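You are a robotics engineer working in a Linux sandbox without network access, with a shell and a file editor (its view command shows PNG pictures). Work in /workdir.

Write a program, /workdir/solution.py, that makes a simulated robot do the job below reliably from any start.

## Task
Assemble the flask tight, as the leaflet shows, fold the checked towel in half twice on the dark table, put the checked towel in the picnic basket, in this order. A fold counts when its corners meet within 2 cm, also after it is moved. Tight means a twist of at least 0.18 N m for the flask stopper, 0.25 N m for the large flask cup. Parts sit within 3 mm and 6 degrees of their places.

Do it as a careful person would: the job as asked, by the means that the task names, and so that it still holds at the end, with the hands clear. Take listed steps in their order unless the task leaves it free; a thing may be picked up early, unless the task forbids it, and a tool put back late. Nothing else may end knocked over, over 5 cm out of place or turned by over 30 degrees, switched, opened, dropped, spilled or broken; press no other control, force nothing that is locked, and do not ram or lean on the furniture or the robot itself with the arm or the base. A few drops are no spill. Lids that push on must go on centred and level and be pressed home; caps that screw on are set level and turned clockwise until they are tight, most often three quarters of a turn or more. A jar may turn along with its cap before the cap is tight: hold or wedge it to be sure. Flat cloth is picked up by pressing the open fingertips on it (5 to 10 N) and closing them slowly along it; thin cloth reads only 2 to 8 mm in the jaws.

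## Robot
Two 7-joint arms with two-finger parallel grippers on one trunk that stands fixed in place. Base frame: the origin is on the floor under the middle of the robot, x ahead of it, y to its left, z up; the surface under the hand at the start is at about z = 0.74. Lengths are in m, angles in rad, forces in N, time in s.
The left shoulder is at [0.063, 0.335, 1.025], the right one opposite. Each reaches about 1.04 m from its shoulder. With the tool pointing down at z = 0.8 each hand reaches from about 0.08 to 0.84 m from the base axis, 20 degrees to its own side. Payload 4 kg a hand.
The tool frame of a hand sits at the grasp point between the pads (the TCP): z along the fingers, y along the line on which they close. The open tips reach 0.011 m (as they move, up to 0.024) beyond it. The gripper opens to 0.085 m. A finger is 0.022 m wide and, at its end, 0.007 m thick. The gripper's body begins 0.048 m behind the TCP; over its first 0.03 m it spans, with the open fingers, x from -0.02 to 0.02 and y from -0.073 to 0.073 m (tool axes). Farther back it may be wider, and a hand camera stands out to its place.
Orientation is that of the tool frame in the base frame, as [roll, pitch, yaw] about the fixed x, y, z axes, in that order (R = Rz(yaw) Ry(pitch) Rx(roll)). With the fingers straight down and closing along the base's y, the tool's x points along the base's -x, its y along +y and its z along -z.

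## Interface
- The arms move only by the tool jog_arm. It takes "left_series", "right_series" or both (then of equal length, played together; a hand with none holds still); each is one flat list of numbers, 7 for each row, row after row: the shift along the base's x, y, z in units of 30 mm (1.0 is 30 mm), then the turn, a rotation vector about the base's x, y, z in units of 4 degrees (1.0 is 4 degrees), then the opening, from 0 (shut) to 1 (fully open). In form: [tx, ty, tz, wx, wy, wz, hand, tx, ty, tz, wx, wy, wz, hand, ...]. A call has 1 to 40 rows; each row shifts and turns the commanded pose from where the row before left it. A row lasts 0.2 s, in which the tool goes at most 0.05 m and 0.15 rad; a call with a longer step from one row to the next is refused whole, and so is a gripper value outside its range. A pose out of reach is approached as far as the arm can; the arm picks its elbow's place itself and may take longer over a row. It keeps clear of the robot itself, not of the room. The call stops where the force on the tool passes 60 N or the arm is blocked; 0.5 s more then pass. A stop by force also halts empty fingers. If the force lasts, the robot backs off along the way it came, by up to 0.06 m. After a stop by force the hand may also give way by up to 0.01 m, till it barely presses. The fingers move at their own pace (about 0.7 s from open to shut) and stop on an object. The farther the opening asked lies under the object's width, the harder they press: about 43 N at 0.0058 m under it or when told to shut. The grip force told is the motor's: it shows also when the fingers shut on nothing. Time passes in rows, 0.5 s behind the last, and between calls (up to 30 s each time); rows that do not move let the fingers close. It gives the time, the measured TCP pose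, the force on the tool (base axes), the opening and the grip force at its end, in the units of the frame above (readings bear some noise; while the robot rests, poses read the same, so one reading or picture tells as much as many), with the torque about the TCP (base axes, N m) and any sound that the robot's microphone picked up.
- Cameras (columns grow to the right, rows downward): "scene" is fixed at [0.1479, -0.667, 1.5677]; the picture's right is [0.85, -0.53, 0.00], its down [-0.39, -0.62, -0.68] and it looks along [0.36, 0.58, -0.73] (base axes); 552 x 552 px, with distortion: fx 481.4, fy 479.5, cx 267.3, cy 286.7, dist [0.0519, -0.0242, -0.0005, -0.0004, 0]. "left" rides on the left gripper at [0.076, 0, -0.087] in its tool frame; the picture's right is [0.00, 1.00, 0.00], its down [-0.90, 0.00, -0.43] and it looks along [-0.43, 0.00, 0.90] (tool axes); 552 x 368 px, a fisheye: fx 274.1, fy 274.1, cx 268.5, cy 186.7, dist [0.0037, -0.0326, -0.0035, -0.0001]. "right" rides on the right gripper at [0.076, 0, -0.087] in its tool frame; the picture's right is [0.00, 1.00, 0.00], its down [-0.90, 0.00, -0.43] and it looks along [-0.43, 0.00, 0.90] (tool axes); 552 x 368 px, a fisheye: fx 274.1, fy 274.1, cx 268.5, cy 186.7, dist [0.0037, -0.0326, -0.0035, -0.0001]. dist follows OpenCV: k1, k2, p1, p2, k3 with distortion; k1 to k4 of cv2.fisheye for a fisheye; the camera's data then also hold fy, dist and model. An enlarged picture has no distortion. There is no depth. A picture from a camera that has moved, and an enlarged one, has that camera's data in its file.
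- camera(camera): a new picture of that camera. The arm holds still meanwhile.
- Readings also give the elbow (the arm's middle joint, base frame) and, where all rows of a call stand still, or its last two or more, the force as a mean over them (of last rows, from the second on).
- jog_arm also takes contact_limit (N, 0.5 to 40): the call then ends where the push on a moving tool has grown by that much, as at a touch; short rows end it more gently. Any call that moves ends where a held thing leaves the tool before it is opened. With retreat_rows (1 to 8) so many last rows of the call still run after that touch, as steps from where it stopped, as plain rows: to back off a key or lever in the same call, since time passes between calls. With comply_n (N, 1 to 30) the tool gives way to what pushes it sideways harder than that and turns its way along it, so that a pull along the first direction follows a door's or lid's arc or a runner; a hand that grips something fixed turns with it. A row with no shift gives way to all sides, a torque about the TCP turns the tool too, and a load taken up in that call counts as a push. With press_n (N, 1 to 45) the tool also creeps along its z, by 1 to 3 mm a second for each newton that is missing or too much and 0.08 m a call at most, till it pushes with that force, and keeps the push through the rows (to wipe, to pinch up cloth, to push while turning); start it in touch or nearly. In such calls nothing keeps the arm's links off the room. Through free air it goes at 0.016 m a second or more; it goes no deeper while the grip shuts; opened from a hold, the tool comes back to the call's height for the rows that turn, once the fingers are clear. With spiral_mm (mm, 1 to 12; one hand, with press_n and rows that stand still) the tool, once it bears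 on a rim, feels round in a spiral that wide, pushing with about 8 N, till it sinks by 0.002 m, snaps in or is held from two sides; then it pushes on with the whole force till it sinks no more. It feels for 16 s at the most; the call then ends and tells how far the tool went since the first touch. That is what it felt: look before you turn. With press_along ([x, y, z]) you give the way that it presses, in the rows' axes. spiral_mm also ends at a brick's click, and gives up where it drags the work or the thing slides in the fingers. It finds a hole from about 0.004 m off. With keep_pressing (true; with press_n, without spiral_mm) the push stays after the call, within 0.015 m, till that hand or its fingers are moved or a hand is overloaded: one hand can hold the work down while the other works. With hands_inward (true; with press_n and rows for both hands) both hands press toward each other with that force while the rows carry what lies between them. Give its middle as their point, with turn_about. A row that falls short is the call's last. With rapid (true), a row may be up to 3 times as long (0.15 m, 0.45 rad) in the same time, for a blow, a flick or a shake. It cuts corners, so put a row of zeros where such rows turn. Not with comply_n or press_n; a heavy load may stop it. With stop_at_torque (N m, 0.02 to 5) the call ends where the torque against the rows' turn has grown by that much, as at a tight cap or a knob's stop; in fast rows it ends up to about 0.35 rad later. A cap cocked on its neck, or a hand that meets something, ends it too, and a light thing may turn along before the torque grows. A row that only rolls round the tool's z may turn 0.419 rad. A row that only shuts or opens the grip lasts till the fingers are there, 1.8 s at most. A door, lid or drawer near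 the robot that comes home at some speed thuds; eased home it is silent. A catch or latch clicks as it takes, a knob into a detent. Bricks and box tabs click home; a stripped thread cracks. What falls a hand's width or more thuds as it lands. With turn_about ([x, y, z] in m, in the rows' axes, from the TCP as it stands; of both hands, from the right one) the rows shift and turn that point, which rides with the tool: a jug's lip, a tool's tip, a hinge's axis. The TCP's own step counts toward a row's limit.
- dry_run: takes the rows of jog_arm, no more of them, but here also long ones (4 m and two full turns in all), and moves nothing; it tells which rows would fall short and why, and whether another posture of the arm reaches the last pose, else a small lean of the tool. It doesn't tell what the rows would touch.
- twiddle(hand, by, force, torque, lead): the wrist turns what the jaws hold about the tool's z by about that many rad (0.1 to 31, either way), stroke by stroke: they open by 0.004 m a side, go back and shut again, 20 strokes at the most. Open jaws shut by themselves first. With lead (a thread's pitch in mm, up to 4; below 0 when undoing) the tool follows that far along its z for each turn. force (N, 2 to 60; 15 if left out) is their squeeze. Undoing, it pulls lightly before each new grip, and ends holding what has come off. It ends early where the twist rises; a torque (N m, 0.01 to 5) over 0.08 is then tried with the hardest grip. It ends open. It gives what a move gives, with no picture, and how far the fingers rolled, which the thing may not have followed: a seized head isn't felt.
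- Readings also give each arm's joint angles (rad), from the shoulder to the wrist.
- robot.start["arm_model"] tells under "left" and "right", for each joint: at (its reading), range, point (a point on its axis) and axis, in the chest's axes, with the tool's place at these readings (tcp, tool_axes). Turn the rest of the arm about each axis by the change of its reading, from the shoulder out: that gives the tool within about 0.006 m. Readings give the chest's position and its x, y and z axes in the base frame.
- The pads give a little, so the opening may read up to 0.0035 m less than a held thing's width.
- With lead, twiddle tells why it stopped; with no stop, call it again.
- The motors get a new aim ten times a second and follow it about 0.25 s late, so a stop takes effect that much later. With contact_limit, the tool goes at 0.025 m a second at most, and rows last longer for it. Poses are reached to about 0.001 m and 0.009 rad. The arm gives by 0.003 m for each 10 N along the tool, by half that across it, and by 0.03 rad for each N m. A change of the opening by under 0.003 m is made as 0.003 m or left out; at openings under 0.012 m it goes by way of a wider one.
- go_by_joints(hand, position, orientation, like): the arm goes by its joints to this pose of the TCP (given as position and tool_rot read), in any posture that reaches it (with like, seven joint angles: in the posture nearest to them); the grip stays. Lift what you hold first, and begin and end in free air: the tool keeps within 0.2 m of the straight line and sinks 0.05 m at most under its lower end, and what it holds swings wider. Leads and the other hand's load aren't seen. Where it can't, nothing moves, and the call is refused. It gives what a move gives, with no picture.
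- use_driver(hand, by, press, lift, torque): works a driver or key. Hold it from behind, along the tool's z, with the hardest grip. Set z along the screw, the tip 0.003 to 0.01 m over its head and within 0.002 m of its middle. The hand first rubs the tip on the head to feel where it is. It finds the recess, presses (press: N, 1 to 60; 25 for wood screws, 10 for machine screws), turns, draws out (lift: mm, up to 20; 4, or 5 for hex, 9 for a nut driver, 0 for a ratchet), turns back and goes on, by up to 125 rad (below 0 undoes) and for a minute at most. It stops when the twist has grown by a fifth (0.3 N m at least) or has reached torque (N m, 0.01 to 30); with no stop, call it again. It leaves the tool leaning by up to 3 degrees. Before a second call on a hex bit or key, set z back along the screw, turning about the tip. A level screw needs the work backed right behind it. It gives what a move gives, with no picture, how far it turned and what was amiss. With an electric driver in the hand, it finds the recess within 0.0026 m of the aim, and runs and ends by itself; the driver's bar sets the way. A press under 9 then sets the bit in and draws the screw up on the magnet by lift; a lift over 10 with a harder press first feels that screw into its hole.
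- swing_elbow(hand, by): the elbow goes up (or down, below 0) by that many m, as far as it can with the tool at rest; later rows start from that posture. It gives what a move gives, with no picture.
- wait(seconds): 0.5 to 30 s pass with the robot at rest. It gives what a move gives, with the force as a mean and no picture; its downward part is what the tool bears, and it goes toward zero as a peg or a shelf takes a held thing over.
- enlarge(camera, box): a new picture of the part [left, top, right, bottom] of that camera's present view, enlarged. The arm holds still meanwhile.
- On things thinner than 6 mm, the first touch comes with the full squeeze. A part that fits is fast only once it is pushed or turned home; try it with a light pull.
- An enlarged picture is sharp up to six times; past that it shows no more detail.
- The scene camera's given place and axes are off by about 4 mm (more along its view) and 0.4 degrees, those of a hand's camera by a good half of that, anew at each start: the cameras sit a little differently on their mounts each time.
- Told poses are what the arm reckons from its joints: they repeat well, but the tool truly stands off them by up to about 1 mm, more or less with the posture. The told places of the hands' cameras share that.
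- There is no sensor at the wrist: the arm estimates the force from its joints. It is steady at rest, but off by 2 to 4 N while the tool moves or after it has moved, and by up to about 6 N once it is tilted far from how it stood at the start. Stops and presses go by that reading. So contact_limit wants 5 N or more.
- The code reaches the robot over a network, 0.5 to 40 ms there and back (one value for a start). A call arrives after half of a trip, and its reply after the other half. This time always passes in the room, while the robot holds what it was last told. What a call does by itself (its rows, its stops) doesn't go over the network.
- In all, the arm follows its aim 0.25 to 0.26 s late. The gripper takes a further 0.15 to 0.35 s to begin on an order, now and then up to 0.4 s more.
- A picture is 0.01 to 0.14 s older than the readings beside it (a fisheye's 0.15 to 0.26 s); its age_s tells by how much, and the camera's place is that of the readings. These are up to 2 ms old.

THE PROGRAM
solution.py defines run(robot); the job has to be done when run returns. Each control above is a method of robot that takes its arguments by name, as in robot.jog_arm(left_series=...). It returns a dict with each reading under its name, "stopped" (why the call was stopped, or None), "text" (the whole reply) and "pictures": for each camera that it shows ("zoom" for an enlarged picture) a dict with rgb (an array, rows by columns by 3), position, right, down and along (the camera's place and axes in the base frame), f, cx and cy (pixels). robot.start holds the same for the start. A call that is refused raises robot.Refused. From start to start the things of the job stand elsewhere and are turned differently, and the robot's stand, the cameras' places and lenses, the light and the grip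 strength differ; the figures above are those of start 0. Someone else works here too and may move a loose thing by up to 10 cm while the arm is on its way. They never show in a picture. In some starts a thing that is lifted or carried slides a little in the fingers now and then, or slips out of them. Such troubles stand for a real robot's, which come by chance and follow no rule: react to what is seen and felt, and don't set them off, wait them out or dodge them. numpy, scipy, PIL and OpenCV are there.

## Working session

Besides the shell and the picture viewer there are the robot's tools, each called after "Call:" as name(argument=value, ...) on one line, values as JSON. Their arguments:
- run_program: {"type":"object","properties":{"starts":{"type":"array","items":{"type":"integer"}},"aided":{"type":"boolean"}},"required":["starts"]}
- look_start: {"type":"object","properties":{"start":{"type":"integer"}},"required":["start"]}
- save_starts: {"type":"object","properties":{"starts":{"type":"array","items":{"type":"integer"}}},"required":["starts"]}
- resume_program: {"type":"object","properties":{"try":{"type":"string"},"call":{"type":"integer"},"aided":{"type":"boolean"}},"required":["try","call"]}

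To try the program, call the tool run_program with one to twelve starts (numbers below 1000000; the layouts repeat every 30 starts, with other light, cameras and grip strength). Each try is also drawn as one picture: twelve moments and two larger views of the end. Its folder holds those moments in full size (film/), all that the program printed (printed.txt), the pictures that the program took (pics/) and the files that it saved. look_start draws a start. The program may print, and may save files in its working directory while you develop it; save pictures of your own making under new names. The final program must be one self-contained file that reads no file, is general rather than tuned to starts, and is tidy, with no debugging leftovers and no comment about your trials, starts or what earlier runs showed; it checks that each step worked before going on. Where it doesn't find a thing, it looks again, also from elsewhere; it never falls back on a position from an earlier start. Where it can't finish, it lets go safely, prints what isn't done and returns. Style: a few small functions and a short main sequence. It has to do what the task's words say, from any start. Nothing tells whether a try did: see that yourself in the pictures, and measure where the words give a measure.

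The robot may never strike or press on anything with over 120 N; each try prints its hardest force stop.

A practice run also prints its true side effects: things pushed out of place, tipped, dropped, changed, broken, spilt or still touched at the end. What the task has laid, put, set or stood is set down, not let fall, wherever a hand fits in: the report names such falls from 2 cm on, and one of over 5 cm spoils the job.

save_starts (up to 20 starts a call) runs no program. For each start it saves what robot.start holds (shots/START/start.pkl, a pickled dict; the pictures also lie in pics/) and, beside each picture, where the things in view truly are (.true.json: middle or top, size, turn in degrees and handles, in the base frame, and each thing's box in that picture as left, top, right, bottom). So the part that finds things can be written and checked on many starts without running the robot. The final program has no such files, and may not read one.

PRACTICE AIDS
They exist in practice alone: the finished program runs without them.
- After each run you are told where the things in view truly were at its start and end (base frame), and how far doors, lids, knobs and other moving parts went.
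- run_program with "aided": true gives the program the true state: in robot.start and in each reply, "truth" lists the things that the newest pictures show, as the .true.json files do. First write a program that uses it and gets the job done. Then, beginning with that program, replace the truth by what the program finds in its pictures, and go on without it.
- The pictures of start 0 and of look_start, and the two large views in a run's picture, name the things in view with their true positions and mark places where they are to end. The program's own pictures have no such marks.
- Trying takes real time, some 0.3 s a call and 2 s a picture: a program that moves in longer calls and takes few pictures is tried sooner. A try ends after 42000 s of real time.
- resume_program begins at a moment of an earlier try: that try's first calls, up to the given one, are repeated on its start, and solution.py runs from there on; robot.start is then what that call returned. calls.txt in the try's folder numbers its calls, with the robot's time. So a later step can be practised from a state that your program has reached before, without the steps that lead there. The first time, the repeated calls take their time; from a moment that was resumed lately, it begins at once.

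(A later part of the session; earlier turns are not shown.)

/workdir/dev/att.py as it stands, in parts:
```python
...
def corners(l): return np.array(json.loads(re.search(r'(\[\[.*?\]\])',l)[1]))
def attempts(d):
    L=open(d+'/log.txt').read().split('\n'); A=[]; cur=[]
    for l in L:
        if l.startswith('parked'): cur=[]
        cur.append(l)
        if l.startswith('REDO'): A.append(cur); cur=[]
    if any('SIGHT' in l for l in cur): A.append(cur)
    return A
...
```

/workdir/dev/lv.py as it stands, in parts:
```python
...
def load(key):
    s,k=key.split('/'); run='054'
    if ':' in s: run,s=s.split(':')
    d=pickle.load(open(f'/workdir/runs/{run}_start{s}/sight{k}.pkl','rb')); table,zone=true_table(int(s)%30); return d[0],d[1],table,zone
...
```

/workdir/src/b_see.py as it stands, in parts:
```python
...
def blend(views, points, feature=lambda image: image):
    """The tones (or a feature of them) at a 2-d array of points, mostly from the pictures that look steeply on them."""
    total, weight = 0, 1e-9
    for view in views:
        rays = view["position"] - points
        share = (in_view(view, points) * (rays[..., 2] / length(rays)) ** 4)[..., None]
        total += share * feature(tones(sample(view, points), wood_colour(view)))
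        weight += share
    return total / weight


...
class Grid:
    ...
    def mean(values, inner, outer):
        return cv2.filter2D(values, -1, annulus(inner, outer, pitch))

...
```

```bash
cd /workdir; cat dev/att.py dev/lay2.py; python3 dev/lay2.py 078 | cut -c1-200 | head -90
```

```text
# one line per towel attempt
import sys,re,glob,json,numpy as np
def corners(l): return np.array(json.loads(re.search(r'(\[\[.*?\]\])',l)[1]))
def attempts(d):
    L=open(d+'/log.txt').read().split('\n'); A=[]; cur=[]
    for l in L:
        if l.startswith('parked'): cur=[]
        cur.append(l)
        if l.startswith('REDO'): A.append(cur); cur=[]
    if any('SIGHT' in l for l in cur): A.append(cur)
    return A
def gap(c): d=c[:,None]-c; return np.linalg.norm(d[...,:2],axis=-1).max(),np.linalg.norm(d,axis=-1).max()
if __name__=='__main__':
  for d in sorted(glob.glob('runs/%s_start*'%sys.argv[1])):
    for k,a in enumerate(attempts(d)):
        out=[]; n=0; s=None; res=0
        for l in a:
            if l.startswith('SIGHT'):
                s=int(l.split()[1]); n+=res==0; miss=re.search(r'miss (\[.*?\])',l)[1].replace(' ','')
            if l.startswith('RESULT'):
                c=corners(l); res+=1
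                if res==1: out.append('s%d F1 %.0f/%.0f'%(s,np.linalg.norm((c[0]-c[3])[:2]),np.linalg.norm((c[1]-c[2])[:2])))
                else: out.append(['','','F2','laid','end'][res]+' %.0f/%.0f'%gap(c))
            m=re.match(r'\s+fits \[\s*([-\d.]+)\s+([-\d.]+)\s*\] ([\d.]+)',l)
            if m: out.append('(%.0f,%.0f,%.2f)'%(1000*float(m[1]),1000*float(m[2]),float(m[3])))
            if l.strip().startswith('clamped'): out.append('c'+'|'.join(re.findall(r'([\d.]+)/',l)))
            if l.startswith('REDO'): out.append('X '+l[9:24])
        print(d[-2:],k,'n%d'%(n-1),*out)
import sys,re,glob,numpy as np; sys.path.insert(0,'/workdir/dev'); from att import *
# flat corners -> after F1 -> after F2; order: L-near, L-far, R-far, R-near (as the towel lay flat); offsets from their mean
for run in sys.argv[1:]:
  for d in sorted(glob.glob('runs/%s_start*'%run)):
    for k,a in enumerate(attempts(d)):
        R=[i for i,l in enumerate(a) if l.startswith('RESULT') and '[[' in l]
        if len(R)<2: continue
        S=[l for l in a[:R[0]] if l.startswith('SIGHT')]; c=corners(S[-2]); o=np.argsort(-c[:,1]); o=sorted(o[:2],key=lambda i:c[i,0])+sorted(o[2:],key=lambda i:-c[i,0])
        f1=corners(a[R[0]])[o]; f2=corners(a[R[1]])[o].astype(float); tu=[l for l in a[R[0]:R[1]] if 'turned' in l]
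        out='%s.%d z0 %2d %2d F1 L%3d%3d R%3d%3d w%3d'%(d[-2:],k,c[o[0],2],c[o[3],2],*(f1[0]-f1[1])[:2],*(f1[3]-f1[2])[:2],f1[:2,1].mean()-f1[2:,1].mean())
        if tu and '[[' in tu[0]:
            t=corners(tu[0])[o].astype(float); out+=' | hang z '+' '.join('%3.0f'%v for v in t[:,2]-t[:,2].mean())+' y '+' '.join('%3.0f'%v for v in t[:,1]-t[:,1].mean())
        g=gap(f2)[1]; f2[:,:2]-=f2[:,:2].mean(0)
        print(out,'| %2.0f'%g,' '.join('%3.0f%4.0f%3.0f,'%tuple(p) for p in f2))
60.0 z0  1  5 F1 L -7  1 R -3 -2 w435 | hang z   0  -4  -0   4 y   9  12  -4 -16 | 31  -6   9  9,  -5  14  8,   3  -8  1,   7 -14  1,
60.1 z0  1  1 F1 L -6 -5 R -4  0 w434 | hang z  25   4 -25  -3 y   1   7   8 -15 | 42  20   4  5,   4   6 12, -22   4  1,  -2 -15  3,
60.2 z0  1  1 F1 L -6 -1 R -5  5 w428 | hang z  16   4 -22   1 y   9  10  -4 -15 | 32  12   4 10,  10   6  9, -19  -0  7,  -2 -10  4,
60.3 z0  1  3 F1 L -6 -5 R-18-16 w427 | hang z   6 -12   1   6 y  -1  -5  20 -14 | 39   3  -6  8, -12  -4  1,   1  24  1,   8 -14  3,
61.0 z0  8 18 F1 L -1 -2 R  4  4 w429 | hang z  -1   0  -5   5 y   5 -14  10  -2 | 30   4   7  1,   2 -17 10,  -6   7 18,   0   2 30,
61.1 z0  1  1 F1 L -5-12 R-10-15 w424 | hang z  19   7 -11 -15 y  17  17 -23 -10 | 57  15  21  8,   9  23 13, -10 -30 16, -14 -15  8,
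61.2 z0  1  1 F1 L -4 -7 R-15-18 w425 | hang z   6  -6   3  -4 y  13   8 -16  -5 | 31   4   8  5,   1  12 12,   4 -19 10,  -9  -2  5,
65.0 z0  1  4 F1 L -8 -3 R -4  1 w431 | hang z   1  -8   0   7 y   5   7  -4  -7 | 18  -3   4  4,  -6   5  1,   1  -4  2,   9  -5  1,
65.2 z0  1  1 F1 L -4 -1 R -4 -2 w437 | hang z  18  13 -17 -13 y   1   5  -2  -5 | 30  13   2  9,  13   6  8, -16  -0  4,  -9  -8  9,
65.4 z0  9  7 F1 L -5 -2 R -7  2 w433 | hang z  22  12 -24 -10 y  -2   2  12 -12 | 46  18  -2 17,  12   1  9, -23  11  1,  -7 -10  1,
65.5 z0  1  3 F1 L -8 -2 R -2  0 w435 | hang z  15  15 -17 -12 y   4   6  -4  -5 | 27  11   5 15,  12   6 13, -13  -2 12,  -9  -9  6,
65.6 z0  6 13 F1 L -9  3 R -5  9 w431 | hang z  16   8 -22  -2 y  -8  10  -1  -0 | 26   9   1 18,  10   5  6, -15  -2 11,  -5  -3  1,
65.7 z0  6  1 F1 L -4-12 R -4 -5 w432 | hang z  18  -8  -4  -6 y   7   8  -4 -10 | 25  12   7 16,  -7   9 10,  -3  -7  4,  -2  -9  2,
70.0 z0  1 -2 F1 L -4 -2 R -5 -1 w435 | hang z   2  -0  -5   4 y  -6   5  -5   7 | 23  -8  -2  4,  -8   2  1,   0  -0  3,  15   0  1,
70.1 z0  0 -12 F1 L -2  4 R-39 12 w432 | hang z   6   2 -15   7 y  15  14   1 -29 | 50   3  12  7,   1  16  6, -14   4  2,  11 -32  8,
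70.3 z0 -4 -14 F1 L -5  6 R-40  7 w433 | hang z  11   9 -21   0 y   8  11   9 -27 | 46   3   9 11,   6  12 11, -16   9  4,   7 -31  7,
70.4 z0 11 -11 F1 L -2  4 R -5  2 w434 | hang z   2  -0  -6   4 y -10  14  -2  -0 | 22  -6   2 17,  -3   4  3,  -1  -2  4,   9  -6  3,
77.0 z0  1  1 F1 L -2 -6 R-10-24 w425 | hang z  -0  -8  10  -2 y  -0  -0   5  -4 | 23  -3   0 10,  -5  -2  7,   7  12  2,   2 -10  5,
77.1 z0  2  9 F1 L-17  8 R -4  7 w428 | hang z   2   1  -5   3 y  -8  24  -6  -8 | 28  -7  -2 18,   4  18  4,  -1  -9 11,   4  -7  2,
77.2 z0  2  1 F1 L -5 -1 R -4  7 w432 | hang z   4  -6  -4   8 y  -8  12   0  -4 | 14  -2  -0 10,  -4   5  9,  -0  -2  6,   6  -2  3,
79.3 z0  1 10 F1 L -4 -2 R 12 14 w428 | hang z  10   1 -29  17 y  -6   2  12  -7 | 46   4  -4  5,   3  -2  1, -20  19  1,  12 -14  1,
79.4 z0  1  7 F1 L -5  4 R -3  9 w431 | hang z   3  -7  -7  10 y  -2   8  -4  -0 | 17  -4  -3  3,  -5   1  2,  -4  -1  1,  12   3  1,
79.7 z0 -4 -2 F1 L  0 11 R-24 25 w429 | hang z  -4 -10 -10  22 y   2  22  -6 -18 | 52  -8   3  1, -10  18  2,  -6   0  1,  25 -21  1,
81.0 z0  1  1 F1 L -8 -1 R -1  3 w434 | hang z  18 -11 -10   2 y  12  -6  -4  -0 | 33  17  14  5,  -8  -8  3,  -8  -4  5,  -1  -2  4,
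82.0 z0  4 13 F1 L -6  3 R -2  6 w433 | hang z   5  -7  -1   4 y  13  21 -17 -17 | 39  -1  14 10,  -5  20  7,   1 -16  1,   6 -18  1,
82.1 z0  3  1 F1 L -6 -2 R -5  3 w431 | hang z   6  -2 -16  10 y   3   5   3 -11 | 31   8   7 11,  -6   8 10, -12   1  1,  10 -17  5,
82.2 z0  1  1 F1 L  2 -6 R -6 -1 w429 | hang z   3  -3  -7   7 y  -1  -7  15  -8 | 21  -2   4 10,  -4  -3  8,  -4   6  2,  10  -8  1,
82.3 z0 12  6 F1 L  5-11 R -8 -5 w427 | hang z   8 -10  -8  10 y  -0  -0  13 -12 | 27   9   3 20, -10  -0  8,  -9   9  2,   9 -11  3,
82.5 z0  3  1 F1 L -2  2 R  6  4 w429 | hang z  24 -18  -9   2 y -12  28 -16  -2 | 55  19 -10 10, -17  31  8,  -8 -14  3,   6  -6  2,
82.6 z0  6  7 F1 L -7 -8 R 10-11 w433 | hang z  20  -6  -6  -8 y  -8   0   4   3 | 19   7  -2 15, -10   3  8,   1   2  3,   2  -2  1,
82.7 z0  8  7 F1 L -6 -6 R -4 -6 w428 | hang z  14 -16 -11  14 y  -9   8  14 -13 | 34   8  -5 14, -12   6 11, -10  10  7,  16 -11  1,
87.2 z0  2 15 F1 L-11 11 R  2  5 w429 | hang z  10  -2 -14   4 y -10   6   0   2 | 29  -6   2 21,  -2   8  3,  -6  -2  2,  14  -8  1,
87.7 z0  1  9 F1 L  1 -3 R  0  4 w432 | hang z   3  -2  -4   2 y  -5   8  -5   1 | 13  -3   3 10,  -4   1  1,   2  -2  3,   5  -3  1,
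```

```bash
cd /workdir && python3 dev/att.py 078 | cut -c1-200; nproc; free -g | head -2
```

```text
60 0 n7 s7 F1 4/7 (5,12,1.01) c10.8|4.0 F2 30/31 (5,21,1.06) X second fold cam
60 1 n10 s19 F1 8/4 (4,12,1.01) c3.2|2.9 F2 42/42 (21,11,1.08) X second fold cam
60 2 n6 s27 F1 6/7 (4,12,1.01) c3.2|4.3 F2 31/32 (17,10,1.07) X second fold cam
60 3 n12 s41 F1 24/8 (3,17,1.01) c3.2|2.9 F2 39/39 (12,0,0.99) c4.8 laid 41/43 end 37/37 (8,21,1.01)
61 0 n5 s5 F1 6/2 (4,6,1.00) c3.6|3.2 F2 25/30 (1,8,1.00) c4.7 laid 91/92 end 103/105 (39,4,1.12) X towel does not 
61 1 n13 s21 F1 13/18 (1,9,0.99) c3.6|3.2 F2 57/57 (10,33,1.10) X second fold cam
61 2 n12 s35 F1 8/23 (4,8,1.00) c4.0|3.2 F2 31/31 (3,8,1.00) c4.7 laid 40/47 end 47/48 (13,11,1.05)
65 0 n10 s10 F1 9/4 (3,17,1.01) c3.2|3.2 F2 18/18 (3,11,1.01) c6.1 laid 17/28 end 15/15 (14,-3,0.93) X towel does not 
65 1 n9 s22 F1 6/2 (3,25,1.01) X first fold came
65 2 n7 s30 F1 4/4 (3,21,1.02) c3.2|3.6 F2 30/30 (15,5,1.04) X second fold cam
65 3 n11 s43 F1 6/4 (3,21,1.00) c4.4|10.1 X ridge of the se
65 4 n4 s48 F1 5/7 (2,15,1.02) c5.3|3.6 F2 43/46 (19,6,1.07) X second fold cam
65 5 n8 s58 F1 2/8 (3,21,1.01) c3.2|3.6 F2 26/27 (12,8,1.04) X second fold cam
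65 6 n12 s72 F1 9/10 (3,19,1.02) c3.2|2.7 F2 26/26 (14,8,1.06) X second fold cam
65 7 n7 s81 F1 13/6 (2,17,1.00) c4.8|3.2 F2 21/25 (2,11,1.01) c5.7 laid 32/36 end 20/23 (13,-0,0.91) X towel does not 
70 0 n6 s6 F1 4/5 (1,4,0.99) c3.6|4.8 F2 23/23 (6,6,1.02) c3.6 X jaws missed a l
70 1 n15 s23 F1 4/41 (14,14,1.03) c6.7|3.6 F2 50/50 (8,34,1.14) X second fold cam
70 2 n6 s31 F1 9/10 (-1,7,0.97) c3.6|10.0 X ridge of the se
70 3 n6 s38 F1 8/41 (15,12,1.03) c3.2|3.6 F2 46/46 (12,37,1.15) X second fold cam
70 4 n8 s48 F1 4/5 (-0,4,0.99) c2.9|3.2 F2 17/22 (3,4,0.98) c4.0 laid 34/47 end 14/20 (17,4,1.02)
77 0 n5 s5 F1 6/26 (5,6,1.00) c4.5|4.5 F2 23/23 (4,4,0.98) c4.5 laid 22/26 end 22/23 (38,22,1.14) X towel does not 
77 1 n8 s16 F1 8/19 (5,6,1.00) c3.5|3.5 F2 27/28 (2,6,0.98) c4.8 laid 25/30 end 23/27 (50,1,0.99) X towel does not 
77 2 n6 s25 F1 8/5 (4,4,1.00) c6.1|4.5 F2 13/14 (0,1,0.97) c4.5 laid 9/29 end 13/15 (20,4,0.98)
79 0 n4 s4 F1 5/5 (4,10,1.02) c3.7|8.2 X ridge of the se
79 1 n12 s17 F1 9/37 (14,18,1.04) X first fold came
79 2 n7 s25 F1 36/32 (17,11,1.12) X first fold came
79 3 n23 s49 F1 18/4 (1,8,1.01) c9.5|3.1 F2 46/46 (14,7,0.99) c3.1 X jaws missed a l
79 4 n9 s60 F1 6/9 (5,10,1.01) c3.7|3.1 F2 17/17 (5,5,1.00) c4.1 laid 240/241 end 252/252 X towel does not 
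79 5 n19 s82 F1 37/29 (16,16,1.05) X first fold came
79 6 n7 s90 F1 41/6 (17,14,1.04) X first fold came
79 7 n11 s102 F1 11/35 (16,18,1.03) c9.9|4.8 F2 52/52 (4,28,1.08) X second fold cam
81 0 n15 s15 F1 8/3 (2,10,1.01) c3.6|4.1 F2 33/33 (8,3,0.97) c4.1 laid 37/41 end 37/37 (11,20,1.03)
82 0 n4 s4 F1 6/7 (3,8,1.01) c3.1|4.7 F2 39/39 (3,30,1.07) X second fold cam
82 1 n12 s18 F1 6/6 (2,4,0.97) c4.3|3.7 F2 30/31 (4,18,1.04) X second fold cam
82 2 n5 s25 F1 6/6 (2,5,0.99) c3.7|3.7 F2 21/21 (7,5,1.00) c4.0 laid 14/28 end 23/23 (57,31,1.24) X towel does not 
82 3 n11 s39 F1 12/9 (1,4,0.99) c5.3|3.1 F2 27/27 (10,3,0.98) c4.7 laid 26/33 end 26/26 (46,4,1.14) X towel does not 
82 4 n8 s50 F1 15/79 (26,10,1.07) X first fold came
82 5 n3 s54 F1 3/7 (1,7,0.98) c4.0|2.8 F2 55/55 (13,16,1.07) X second fold cam
82 6 n12 s68 F1 11/15 (0,11,0.98) c3.1|3.7 F2 18/19 (7,-0,0.98) c5.3 laid 15/21 end 21/21 (40,22,1.19) X towel does not 
82 7 n7 s78 F1 8/7 (3,7,1.00) c3.7|4.0 F2 33/34 (13,3,0.99) c5.3 laid 29/45 end 31/32 (57,31,1.26) X towel does not 
87 0 n20 s20 F1 6/10 (5,9,1.00) c3.6|10.9 X ridge of the se
87 1 n8 s29 F1 14/10 (4,26,1.03) X first fold came
87 2 n17 s47 F1 16/5 (4,12,1.01) c3.9|3.6 F2 22/29 (7,10,1.00) c3.6 X jaws missed a l
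87 3 n5 s54 F1 18/11 (3,26,1.03) X first fold came
87 4 n11 s66 F1 4/5 (3,23,1.02) c0.0|10.4 X ridge of the se
87 5 n6 s73 F1 8/5 (3,28,1.03) X first fold came
87 6 n9 s83 F1 8/4 (4,26,1.04) X first fold came
87 7 n9 s93 F1 3/4 (6,20,1.03) c3.1|3.1 F2 10/13 (0,16,1.01) c4.7 laid 13/28 end 9/11 (63,10,1.21) X towel does not 
2
               total        used        free      shared  buff/cache   available
Mem:               3           0           3           0           0           3
```

```bash
cd /workdir && python3 dev/lay2.py 069 074 | cut -c1-200; grep -n "CREEP\|SHORT / 2" dev/old_f_069.py dev/old_f_074.py | head; cat dev/sheet.py | head -30
```

```text
42.0 z0  1  4 F1 L -4  2 R -6  4 w433 | hang z  -2  -6  -1   9 y  -3  13  -6  -5 | 16  -5   1  1,  -4   5  1,   0  -2  1,   8  -5  1,
43.0 z0  4  1 F1 L -7 -6 R -4 -2 w433 | hang z   7  -3  -7   3 y -11  -2  13   0 | 14   2  -5 10,  -3  -2 10,  -3   6  3,   5   0  2,
44.0 z0  5  1 F1 L -7 -1 R -5  3 w436 | hang z   6  -6  -4   4 y  -8   8   2  -2 | 13  -2  -1 11,  -6   2  2,   2   0  2,   6  -1  1,
45.0 z0  1  1 F1 L -5 -3 R -4 -2 w433 | hang z   4  -1  -5   2 y  -3  -2   7  -2 | 13   0  -4  6,  -2   0  6,  -4   7  1,   6  -3  1,
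46.0 z0  1  1 F1 L -4 -6 R -4 -2 w434 | hang z   7  -7  -2   2 y  -2   0   6  -4 | 11   2  -2  2,  -4   0  2,  -2   5  2,   5  -4  1,
47.0 z0  1  1 F1 L -2 -5 R-11-22 w425 | hang z  -2 -10  15  -3 y  -2  -1   7  -5 | 26  -4  -2  5,  -6  -6  2,   8  15  2,   2  -6  1,
48.0 z0  1  1 F1 L -2 -5 R-14-18 w429 | hang z  -2 -10  10   2 y   7  -5  11 -13 | 25  -5  -2  6,  -7  -4  2,   8  16  3,   5 -10  3,
49.0 z0  1  3 F1 L -3  4 R -5  6 w436 | hang z  20  14 -24 -10 y -28 -17  23  23 | 53  11 -22  1,  12 -18  1, -20  22  1,  -4  18  1,
50.0 z0  7  1 F1 L  0-11 R-11-19 w426 | hang z   5 -10   5   0 y   0   0   7  -8 | 26   2  -1 24,  -9  -4 10,   3  14  3,   4  -8  6,
53.0 z0  1  1 F1 L -1 -9 R -9  2 w431 | hang z   6  -7  -9   9 y   4  -2  10 -14 | 23   4   2  8,  -6  -2  5,  -8   8  6,  10  -8  4,
40.0 z0 11  1 F1 L -3 -5 R -6 -1 w433 | hang z  12  -2  -7  -2 y   8   0   2 -10 | 18   7  -3 15,  -1  -2  1,  -4   3  2,  -2   1  1,
41.0 z0  1 14 F1 L -5  2 R -1  2 w436 | hang z   5   2 -12   4 y -13  -2  11   3 | 17   0  -5  3,  -2  -4  3,  -6  10  1,   8  -0  1,
42.0 z0  1  5 F1 L -4 -6 R -2 -3 w433 | hang z   2  -5   0   2 y   5   2   0  -7 | 10  -1  -2  4,  -3  -3  1,   0   6  4,   3  -1  1,
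45.0 z0  1  1 F1 L -5 -3 R -8 -6 w434 | hang z   2  -2  -2   3 y  -2  -5  11  -4 | 14  -1  -1 14,  -3  -2 13,  -3   7  7,   6  -3  2,
48.0 z0  1  1 F1 L -4 -1 R-11-11 w428 | hang z  26 -19 -19  13 y -54  44  51 -42 | 135  28 -67  2, -23  58 10, -19  53 11,  15 -43  6,
49.0 z0  1  1 F1 L -3  0 R -3  2 w433 | hang z   8   4 -10  -2 y  -8  -2   7   3 | 21   3  -8  5,   1  -6  1,  -8  10  1,   3   4  1,
50.0 z0  1 15 F1 L -4  1 R -4  7 w434 | hang z   3  -7  -6  11 y -10   6   6  -2 | 12  -3  -4  4,  -3  -3  2,  -1   8  5,   6  -1  1,
52.0 z0  1  1 F1 L -5 -5 R -6 -1 w435 | hang z  -1  -4  -5  11 y   0 -16  16  -0 | 32  -8  -8  7,  -9 -13  1,  -1  18  1,  17   2  1,
dev/old_f_069.py:140:        middle = outline.edge(outline.centre + 0.17 * side, -outline.ahead) + SHORT / 2 * outline.ahead
dev/old_f_069.py:145:    carrier.carry([(carrier.middle, SHORT / 2 + 0.01, carrier.axis)])
dev/old_f_069.py:146:    carrier.lay(zone.y, SHORT / 2, np.clip(0.56, table.front + 0.215, zone.far - 0.07), 0.012)
dev/old_f_074.py:160:        middle = outline.edge(outline.centre + 0.17 * side, -outline.ahead) + SHORT / 2 * outline.ahead
dev/old_f_074.py:165:    carrier.carry([(carrier.middle, SHORT / 2 + 0.01, carrier.axis)])
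dev/old_f_074.py:166:    carrier.lay(zone.y, SHORT / 2, np.clip(0.56, table.front + 0.215, zone.far - 0.07), 0.012)
import sys,cv2,numpy as np,glob
# usage: sheet.py RUN start:sights ...   e.g. 058 0:3,4,10
ims=[]
for a in sys.argv[2:]:
    s,ks=a.split(':')
    for k in ks.split(','):
        im=cv2.imread(glob.glob(f'/workdir/runs/{sys.argv[1]}*_start{s}/sight{k}.png')[0]); o=np.zeros((220,300,3),np.uint8); o[:im.shape[0],:im.shape[1]]=im; cv2.putText(o,f'{s}:{k}',(2,12),0,0.45,(255,255,0),1); ims.append(o)
ims+=[ims[0]*0]*(-len(ims)%4)
cv2.imwrite('/tmp/m.png',np.vstack([np.hstack(ims[i:i+4]) for i in range(0,len(ims),4)]))
```

```bash
cd /workdir && diff <(sed -n '/^def fold_across/,/^def fits/p' dev/old_f_074.py) <(sed -n '/^def fold_across/,/^def fits/p' src/f_towel.py) | head -70; ls runs/078_start77/pics | wc -l; ls runs/078_start77/pics | grep zoom | grep png | tail -22 | tr '\n' ' '; du -sh runs; df -h . | tail -1
```

```text
3c3
<     def on_ridge(arm, rise, slope, short=0.0):
---
>     def on_ridge(arm, rise, slope, short=0.0, back=0.0):
6c6
<         crest = at(hems, rise) + along * np.append(np.cos(slope) * ahead, np.sin(slope))
---
>         crest = at(hems - back * ahead, rise) + along * np.append(np.cos(slope) * ahead, np.sin(slope))
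9,12c9,13
<     far, near = arms
<     ahead, yaw = outline.ahead, bearing(outline.ahead)
<     middle = np.mean([outline.edge(outline.centre + 0.04 * ahead, end) for end in (outline.left, -outline.left)], 0)
<     fold, hems = outline.edge(middle, ahead) - 0.017 * ahead, outline.edge(middle, -ahead)
---
>     far, near = arms if zone.y > -0.03 else arms[::-1]
>     middle = np.mean([outline.edge(outline.centre + 0.04 * outline.ahead, end) for end in (outline.left, -outline.left)], 0)
>     fold = outline.edge(middle, outline.ahead) - 0.017 * outline.ahead - far.winding * DRAG * outline.left
>     hems = outline.edge(middle, -outline.ahead)
>     ahead, yaw = (fold - hems) / length(fold - hems), bearing(fold - hems)
14,15c15
<     poses = {far: stance(far, table, at(fold, 0), yaw, -0.22), near: on_ridge(near, 0, 0.55, 0.07)}
<     poses[near] = poses[near][0] - np.append(0.03 * ahead, 0), poses[near][1]
---
>     poses = {far: stance(far, table, at(fold, 0), yaw, -0.22), near: on_ridge(near, 0, 0.55, 0.07, 0.03)}
26,27c26,30
<     follow({arm: [on_ridge(arm, rise, slope) for rise, slope in ((0.035, 0.35), (0.1, 0.12), (LONG / 2 + 0.025, 0.12))]
<             for arm in arms}, step=0.02)
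---
>     if near.opening > 0.007:
>         release(arms, 0.04)
>         raise Mishap("the ridge of the second fold came out double")
>     stations = (0.035, 0.35), (0.1, 0.12), (LONG / 2 + 0.025, 0.12, 0, max(hems[0] - 0.42, 0))
>     follow({arm: [on_ridge(arm, *station) for station in stations] for arm in arms}, step=0.02)
36,126c39
< def drift(before, after, wood, xy, most):
<     """How far the checks round this place have moved toward the robot between two pictures from one place."""
<     points = Grid(xy - [most + 0.03, 0.038], xy + [0.03, 0.038], 0.001).level(0.006)
<     first, second = (tones(sample(view, points), wood)[..., 1] for view in (before, after))
<     _, match, _, (column, row) = cv2.minMaxLoc(cv2.matchTemplate(second, first[-55:-5, 8:-8], cv2.TM_CCOEFF_NORMED))
<     log("    drift", match, row - len(first) + 55, column - 8)
<     if match < 0.5:
<         raise Mishap("the towel went out of sight")
<     return 0.001 * np.array([row - len(first) + 55, column - 8])
< 
< 
< def push_out(arms, table, outline):
<     """Push the folded towel by its fold till its hems overhang the table's edge; returns the middle of the hems."""
<     def behind(xy, height):
<         return at(xy, height) - tip_reach(JAWS) * tool_axes(leaning)[:, 2], leaning
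< 
<     pusher, watcher = arms
<     hems, fold = (outline.edge(outline.centre, way * outline.ahead) for way in (-1, 1))
<     leaning, looking = np.array([bearing(outline.ahead), 0.5, 0]), np.array([0, 0.3, 0])
<     watcher.go(draw_in(watcher, lens_over(at((table.front + 0.12, hems[1] - 0.26), 0), looking, 0.36), looking), looking)
<     if not follow({pusher: [behind(fold + out * outline.ahead, height)
<                             for out, height in ((0.022, 0.08), (0.022, 0.02), (0.022, 0.007), (0.008, 0.007))]}, pause=2):
<         raise Mishap("the hand did not get behind the towel")
<     before = watcher.picture()
<     for _ in range(8):
<         step = min(hems[0] - table.front + OVERHANG, 0.028)
<         if step < 0.002:
<             follow({pusher: [(pusher.aim + shift, leaning) for shift in ([0.015, 0, 0.003], [0.015, 0, 0.12])]})
<             return hems
<         pusher.go(pusher.aim - [step, 0, 0], step=0.008, pause=3)
<         after = watcher.picture()
<         hems, before = hems + drift(before, after, wood_colour(after), hems + [0.062, -0.025], step), after
<         rel(arms, "pushed %.0f" % (1000 * (hems[0] - table.front)))
<     raise Mishap("the towel did not slide")
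< 
< 
574
314_zoom.png 322_zoom.png 324_zoom.png 326_zoom.png 354_zoom.png 398_zoom.png 520_zoom.png 526_zoom.png 542_zoom.png 563_zoom.png 566_zoom.png 570_zoom.png 577_zoom.png 588_zoom.png 783_zoom.png 791_zoom.png 806_zoom.png 824_zoom.png 829_zoom.png 833_zoom.png 840_zoom.png 851_zoom.png 7.7G	runs
/dev/vda        252G  9.3G   72G  12% /
```

```bash
cd /workdir/runs/078_start77/pics && python3 -c "
import cv2,numpy as np
ims=[cv2.imread(f'{k}_zoom.png') for k in (783,791,806,824,829,851)]
print([i.shape for i in ims])
o=[]
for i in ims:
    c=np.zeros((552,552,3),np.uint8); c[:i.shape[0],:i.shape[1]]=i[:552,:552]; o.append(c)
cv2.imwrite('/tmp/m.png',np.vstack([np.hstack(o[:3]),np.hstack(o[3:])]))"
```

```text
[(552, 552, 3), (552, 552, 3), (552, 552, 3), (552, 552, 3), (552, 552, 3), (552, 552, 3)]
```

View /tmp/m.png

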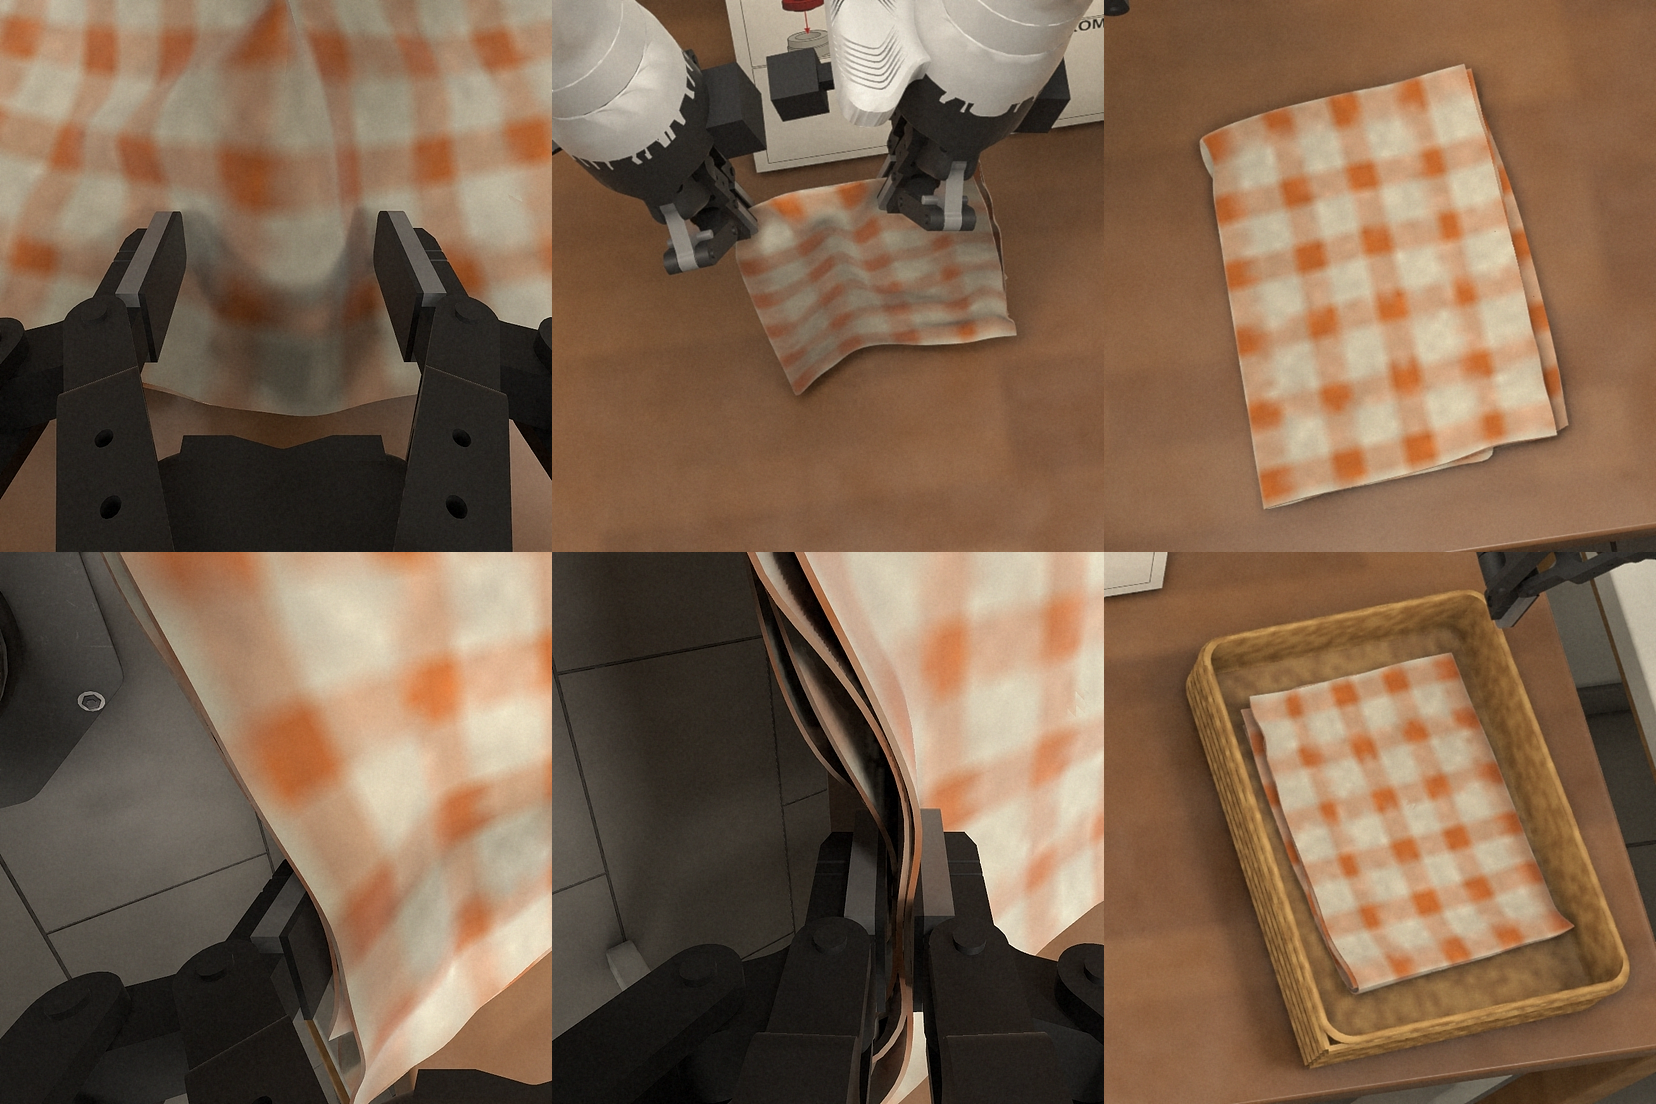

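```bash
cd /workdir && cat > dev/pre1.py <<'EOF'
import sys,re,glob,numpy as np; sys.path.insert(0,'/workdir/dev'); from att import *
# the open towel before F1 (true corners) -> F1 offsets
for run in sys.argv[1:]:
  for d in sorted(glob.glob('runs/%s_start*'%run)):
    for k,a in enumerate(attempts(d)):
        R=[i for i,l in enumerate(a) if l.startswith('RESULT') and '[[' in l]
        if len(R)<1: continue
        S=[l for l in a[:R[0]] if l.startswith('SIGHT')]; c=corners(S[-2]).astype(float); o=np.argsort(-c[:,1]); o=sorted(o[:2],key=lambda i:c[i,0])+sorted(o[2:],key=lambda i:-c[i,0]); c=c[o]
        u=(c[0]-c[3])[:2]; u/=np.linalg.norm(u); v=np.array([u[1],-u[0]]); m=(c[0]+c[3])[:2]/2
        far=[((c[i,:2]-m)@v-313,abs((c[i,:2]-m)@u)-215,c[i,2]) for i in (1,2)]
        f1=corners(a[R[0]])[o]; W=[l for l in a[:R[0]] if 'widths' in l][-1]
        print('%s.%d s%-3s'%(d[-2:],k,S[-2].split()[1]),'far L %4.0f%4.0f%3.0f R %4.0f%4.0f%3.0f'%(*far[0],*far[1]),re.search(r'miss (\[.*?\])',S[-2])[1].replace(' ','').ljust(14),W[W.index('depths')+7:].ljust(20),'F1 L%4d%4d R%4d%4d'%(*(f1[0]-f1[1])[:2],*(f1[3]-f1[2])[:2]))
EOF
python3 dev/pre1.py 074 078
```

```text
40.0 s5   far L  -99   2  3 R  -73  -6 25 [2,2,4,2]      [0.258 0.263 0.26 ]  F1 L  -3  -5 R  -6  -1
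41.0 s6   far L  -49 -11  5 R  -56   5 19 [-3,3,3,2]     [0.276 0.278 0.278]  F1 L  -5   2 R  -1   2
42.0 s10  far L  -22   1 17 R   -2  -6  1 [1,3,4,9]      [0.308 0.312 0.294]  F1 L  -4  -6 R  -2  -3
45.0 s8   far L  -49   3 24 R  -56 -19 18 [2,3,-1,14]    [0.27  0.281 0.282]  F1 L  -5  -3 R  -8  -6
48.0 s9   far L  -61   3  3 R  -47 -16 15 [4,4,1,-3]     [0.279 0.28  0.279]  F1 L  -4  -1 R -11 -11
49.0 s11  far L  -25 -35 10 R  -15 -21  1 [3,2,-4,18]    [0.29  0.276 0.28 ]  F1 L  -3   0 R  -3   2
50.0 s3   far L  -45  -7  6 R  -66   8 17 [2,8,-1,3]     [0.273 0.28  0.285]  F1 L  -4   1 R  -4   7
51.0 s6   far L  -57  -4  7 R  -50   5 17 [6,4,-3,0]     [0.28  0.312 0.28 ]  F1 L  -5   1 R  -3   4
52.0 s4   far L  -65   3 25 R  -60 -18 17 [8,4,3,0]      [0.298 0.302 0.272]  F1 L  -5  -5 R  -6  -1
59.0 s2   far L  -34  29  1 R  -22 -47 51 [8,1,9,0]      [0.322 0.306 0.298]  F1 L  -2 -16 R  -1  -3
60.0 s6   far L  -53  -7 15 R  -68 -16  7 [4,3,7,9]      [0.28 0.28 0.28]     F1 L  -7   1 R  -3  -2
60.1 s18  far L  -22   3  1 R   -8  -1  1 [7,3,11,5]     [0.303 0.303 0.29 ]  F1 L  -6  -5 R  -4   0
60.2 s26  far L  -48  -6  5 R  -43 -32 34 [7,7,-1,8]     [0.27  0.278 0.282]  F1 L  -6  -1 R  -5   5
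60.3 s40  far L  -63   3  5 R  -37 -30 17 [7,2,2,4]      [0.279 0.28  0.278]  F1 L  -6  -5 R -18 -16
61.0 s4   far L  -52 -21  4 R -114  -3 16 [5,7,-2,19]    [0.258 0.265 0.273]  F1 L  -1  -2 R   4   4
61.1 s20  far L  -14   1 17 R  -17  -8  1 [5,6,3,7]      [0.298 0.308 0.294]  F1 L  -5 -12 R -10 -15
61.2 s34  far L  -42  -2  3 R  -46 -15 10 [4,5,-2,-2]    [0.279 0.28  0.285]  F1 L  -4  -7 R -15 -18
65.0 s9   far L  -60  -6  3 R  -50 -32 31 [7,4,2,7]      [0.265 0.278 0.283]  F1 L  -8  -3 R  -4   1
65.1 s21  far L  -60  -6  6 R  -58   4  8 [9,4,5,-2]     [0.276 0.281 0.28 ]  F1 L  -2   0 R  -6   0
65.2 s29  far L  -63   1  8 R  -51  -2 11 [7,4,7,-3]     [0.282 0.283 0.277]  F1 L  -4  -1 R  -4  -2
65.3 s42  far L  -42 -29 21 R  -69  -3 17 [6,13,0,3]     [0.278 0.278 0.279]  F1 L  -1   6 R   0   4
65.4 s47  far L  -58  -1 16 R  -59   3 18 [4,0,2,0]      [0.28  0.279 0.278]  F1 L  -5  -2 R  -7   2
65.5 s57  far L  -51 -11 18 R  -72  -5 14 [4,3,6,6]      [0.265 0.28  0.282]  F1 L  -8  -2 R  -2   0
65.6 s71  far L  -51 -11  8 R  -59   6  4 [-2,7,5,3]     [0.282 0.278 0.278]  F1 L  -9   3 R  -5   9
65.7 s80  far L   -7   5 10 R  -12 -11  1 [6,5,3,6]      [0.298 0.298 0.308]  F1 L  -4 -12 R  -4  -5
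70.0 s5   far L  -11  -7 16 R   -7  -8 14 [0,4,7,1]      [0.304 0.295 0.279]  F1 L  -4  -2 R  -5  -1
70.1 s22  far L  -57  -3 20 R  -58   3 12 [5,4,3,0]      [0.266 0.276 0.277]  F1 L  -2   4 R -39  12
70.2 s30  far L  -57   1 21 R  -62  -7 15 [7,4,-2,7]     [0.272 0.279 0.277]  F1 L  -1  -9 R -10  -1
70.3 s37  far L  -51  -6 18 R  -62   3  9 [7,5,2,2]      [0.266 0.272 0.282]  F1 L  -5   6 R -40   7
70.4 s47  far L  -65  -3  5 R  -64  -1 15 [4,4,3,7]      [0.273 0.277 0.278]  F1 L  -2   4 R  -5   2
77.0 s4   far L  -53   4  4 R  -62 -38 20 [5,4,3,10]     [0.257 0.276 0.278]  F1 L  -2  -6 R -10 -24
77.1 s15  far L  -61 -18  7 R  -41   6 12 [3,3,8,-3]     [0.283 0.276 0.274]  F1 L -17   8 R  -4   7
77.2 s24  far L   -2  -6 11 R   -8  -2 16 [7,5,2,5]      [0.302 0.309 0.315]  F1 L  -5  -1 R  -4   7
79.0 s3   far L  -31 -18  3 R   -5 -11  1 [3,7,9,10]     [0.302 0.309 0.308]  F1 L  -5  -1 R  -4   3
79.1 s16  far L   -4   5  9 R  -17  -8  1 [3,6,7,12]     [0.304 0.312 0.289]  F1 L -33 -17 R  -5  -8
79.2 s24  far L  -67  -4 11 R  -55  -5 23 [3,4,1,4]      [0.267 0.265 0.272]  F1 L -32   4 R -35   6
79.3 s48  far L  -69 -24  8 R -100   8 21 [4,12,12,0]    [0.266 0.266 0.274]  F1 L  -4  -2 R  12  14
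79.4 s59  far L  -61  -9  4 R  -67   4 15 [1,4,4,7]      [0.276 0.28  0.282]  F1 L  -5   4 R  -3   9
79.5 s81  far L  -71  22  3 R  -76 -45 26 [6,5,-1,2]     [0.265 0.277 0.265]  F1 L -33 -16 R -11 -27
79.6 s89  far L  -46   0 13 R  -11  -9  1 [2,7,6,6]      [0.308 0.292 0.28 ]  F1 L -40  -7 R   4   5
79.7 s101 far L  -58 -18 11 R  -67   6 20 [0,4,10,4]     [0.27  0.266 0.277]  F1 L   0  11 R -24  25
81.0 s14  far L   -9  -7  9 R   -8   6 11 [7,7,9,1]      [0.308 0.306 0.298]  F1 L  -8  -1 R  -1   3
82.0 s3   far L  -70 -25 35 R  -34 -19 31 [2,4,18,2]     [0.285 0.283 0.276]  F1 L  -6   3 R  -2   6
82.1 s17  far L  -49  -8 21 R  -45  -4 26 [0,6,2,4]      [0.278 0.28  0.279]  F1 L  -6  -2 R  -5   3
82.2 s24  far L  -49   4 10 R  -69 -12 16 [4,6,-2,9]     [0.272 0.281 0.282]  F1 L   2  -6 R  -6  -1
82.3 s38  far L -104   6  9 R  -60 -19 18 [6,2,4,4]      [0.272 0.264 0.256]  F1 L   5 -11 R  -8  -5
82.4 s49  far L   -5 -49  9 R  -80  27 19 [2,5,8,9]      [0.278 0.284 0.272]  F1 L  -5  14 R -78  14
82.5 s53  far L  -89  -8  3 R  -99  -4 13 [6,8,3,6]      [0.26  0.266 0.263]  F1 L  -2   2 R   6   4
82.6 s67  far L  -52   3  9 R  -97 -13  3 [3,3,5,13]     [0.262 0.27  0.277]  F1 L  -7  -8 R  10 -11
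82.7 s77  far L  -41  -1 20 R  -62 -15 15 [6,4,3,4]      [0.272 0.282 0.28 ]  F1 L  -6  -6 R  -4  -6
87.0 s19  far L  -34  -3 16 R  -11 -16  6 [1,4,7,1]      [0.304 0.3   0.294]  F1 L  -4  -4 R -10  -3
87.1 s28  far L  -50 -16 12 R  -34   5  3 [2,6,0,1]      [0.286 0.283 0.282]  F1 L  -7  12 R  -1  10
87.2 s46  far L  -50 -20 16 R -100   6  3 [2,14,4,5]     [0.267 0.269 0.277]  F1 L -11  11 R   2   5
87.3 s53  far L  -55   1 16 R  -64 -19 11 [8,4,5,2]      [0.274 0.282 0.284]  F1 L  -9  -6 R -10 -15
87.4 s65  far L   -0  -6  7 R   -6   3  7 [1,3,4,1]      [0.31  0.312 0.308]  F1 L  -2  -4 R   0   5
87.5 s72  far L  -56  -2 11 R  -56   6  7 [2,4,4,3]      [0.276 0.282 0.284]  F1 L  -7  -4 R  -4   3
87.6 s82  far L  -48   6  3 R  -53  -5  7 [6,4,3,2]      [0.284 0.284 0.284]  F1 L  -4  -7 R  -2  -3
87.7 s92  far L  -22  -6 12 R  -20  -6 18 [6,3,10,9]     [0.304 0.31  0.306]  F1 L   1  -3 R   0   4
```

```bash
cd /workdir && cat runs/078_start77/pics/783_zoom.json | head -c 900; echo; cat > dev/astride.py <<'EOF'
import sys,re,glob,json,cv2,numpy as np; sys.path.insert(0,'/workdir/dev'); from att import *
T=[]
for run in sys.argv[2:]:
  for d in sorted(glob.glob('runs/%s_start*'%run)):
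    Z=[]
    for f in sorted(glob.glob(d+'/pics/*_zoom.json'),key=lambda f:int(f.split('/')[-1].split('_')[0])):
        j=json.load(open(f)); j=j.get('camera',j) if isinstance(j.get('camera'),dict) else j
        p,a=np.array(j['position']),np.array(j['along'])
        if p[2]<0.92 and abs(a[1])<0.25 and 0.0<a[0]<0.35 and p[2]>0.85 and 300<j['f']<900: Z.append(f)
    A=[(k,a) for k,a in enumerate(attempts(d)) if any(re.match(r'\s+clamped . [\d.]+/\d+ . ',l) for l in a)]
    if len(A)!=len(Z): print(d,len(A),len(Z)); Z=Z[-len(A):] if A else []
    for (k,a),f in zip(A,Z):
        R=[i for i,l in enumerate(a) if l.startswith('RESULT') and '[[' in l]; S=[l for l in a[:R[0]] if l.startswith('SIGHT')]; c=corners(S[-2]); o=np.argsort(-c[:,1]); o=sorted(o[:2],key=lambda i:c[i,0])+sorted(o[2:],key=lambda i:-c[i,0])
        tu=[l for l in a if 'turned' in l and '[[' in l]; op=[l for l in a if re.match(r'\s+clamped . [\d.]+/\d+ . ',l)][0].split(None,1)[1]
        t=corners(tu[0])[o].astype(float) if tu else np.zeros((4,3)); t-=t.mean(0)
        im=cv2.resize(cv2.imread(f[:-4]+'png'),(270,270),interpolation=cv2.INTER_AREA)
        for r,s in enumerate(['%s %s.%d %s'%(run,d[-2:],k,op),'z '+' '.join('%.0f'%v for v in t[:,2]),'y '+' '.join('%.0f'%v for v in t[:,1])]): cv2.putText(im,s,(3,228+16*r),0,0.45,(0,255,0),1)
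        T.append(im)
print(len(T)); a,b=map(int,sys.argv[1].split(':')); T=T[a:b]; T+=[T[0]*0]*(-len(T)%6); cv2.imwrite('/tmp/m.png',np.vstack([np.hstack(T[i:i+6]) for i in range(0,len(T),6)]))
EOF
python3 dev/astride.py 0:24 069 074
```

```text
{"position": [0.4445, 0.0006, 0.8847], "right": [0.0347, -0.9994, 0.0013], "down": [-0.9681, -0.0339, -0.2483], "along": [0.2481, 0.0074, -0.9687], "f": 412.7, "cx": 277.1, "cy": 162.3, "age_s": 0.206}
19
```

View /tmp/m.png

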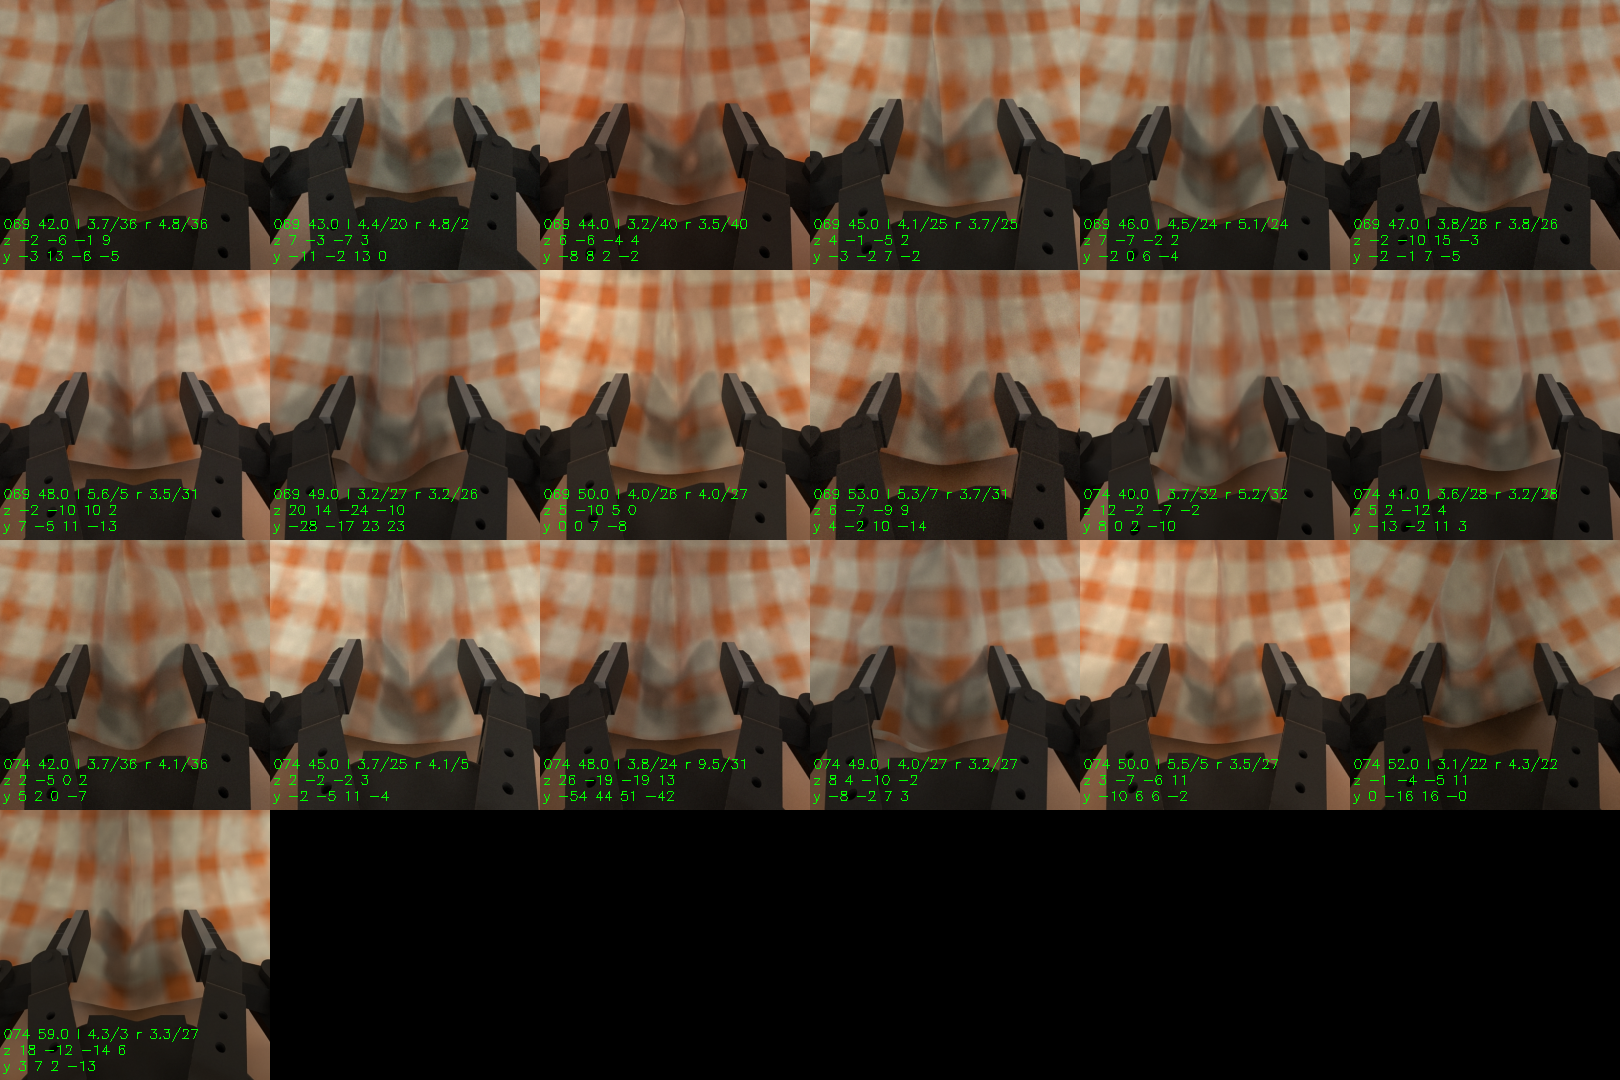

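```bash
cd /workdir && python3 dev/astride.py 0:42 078
```

```text
38
```

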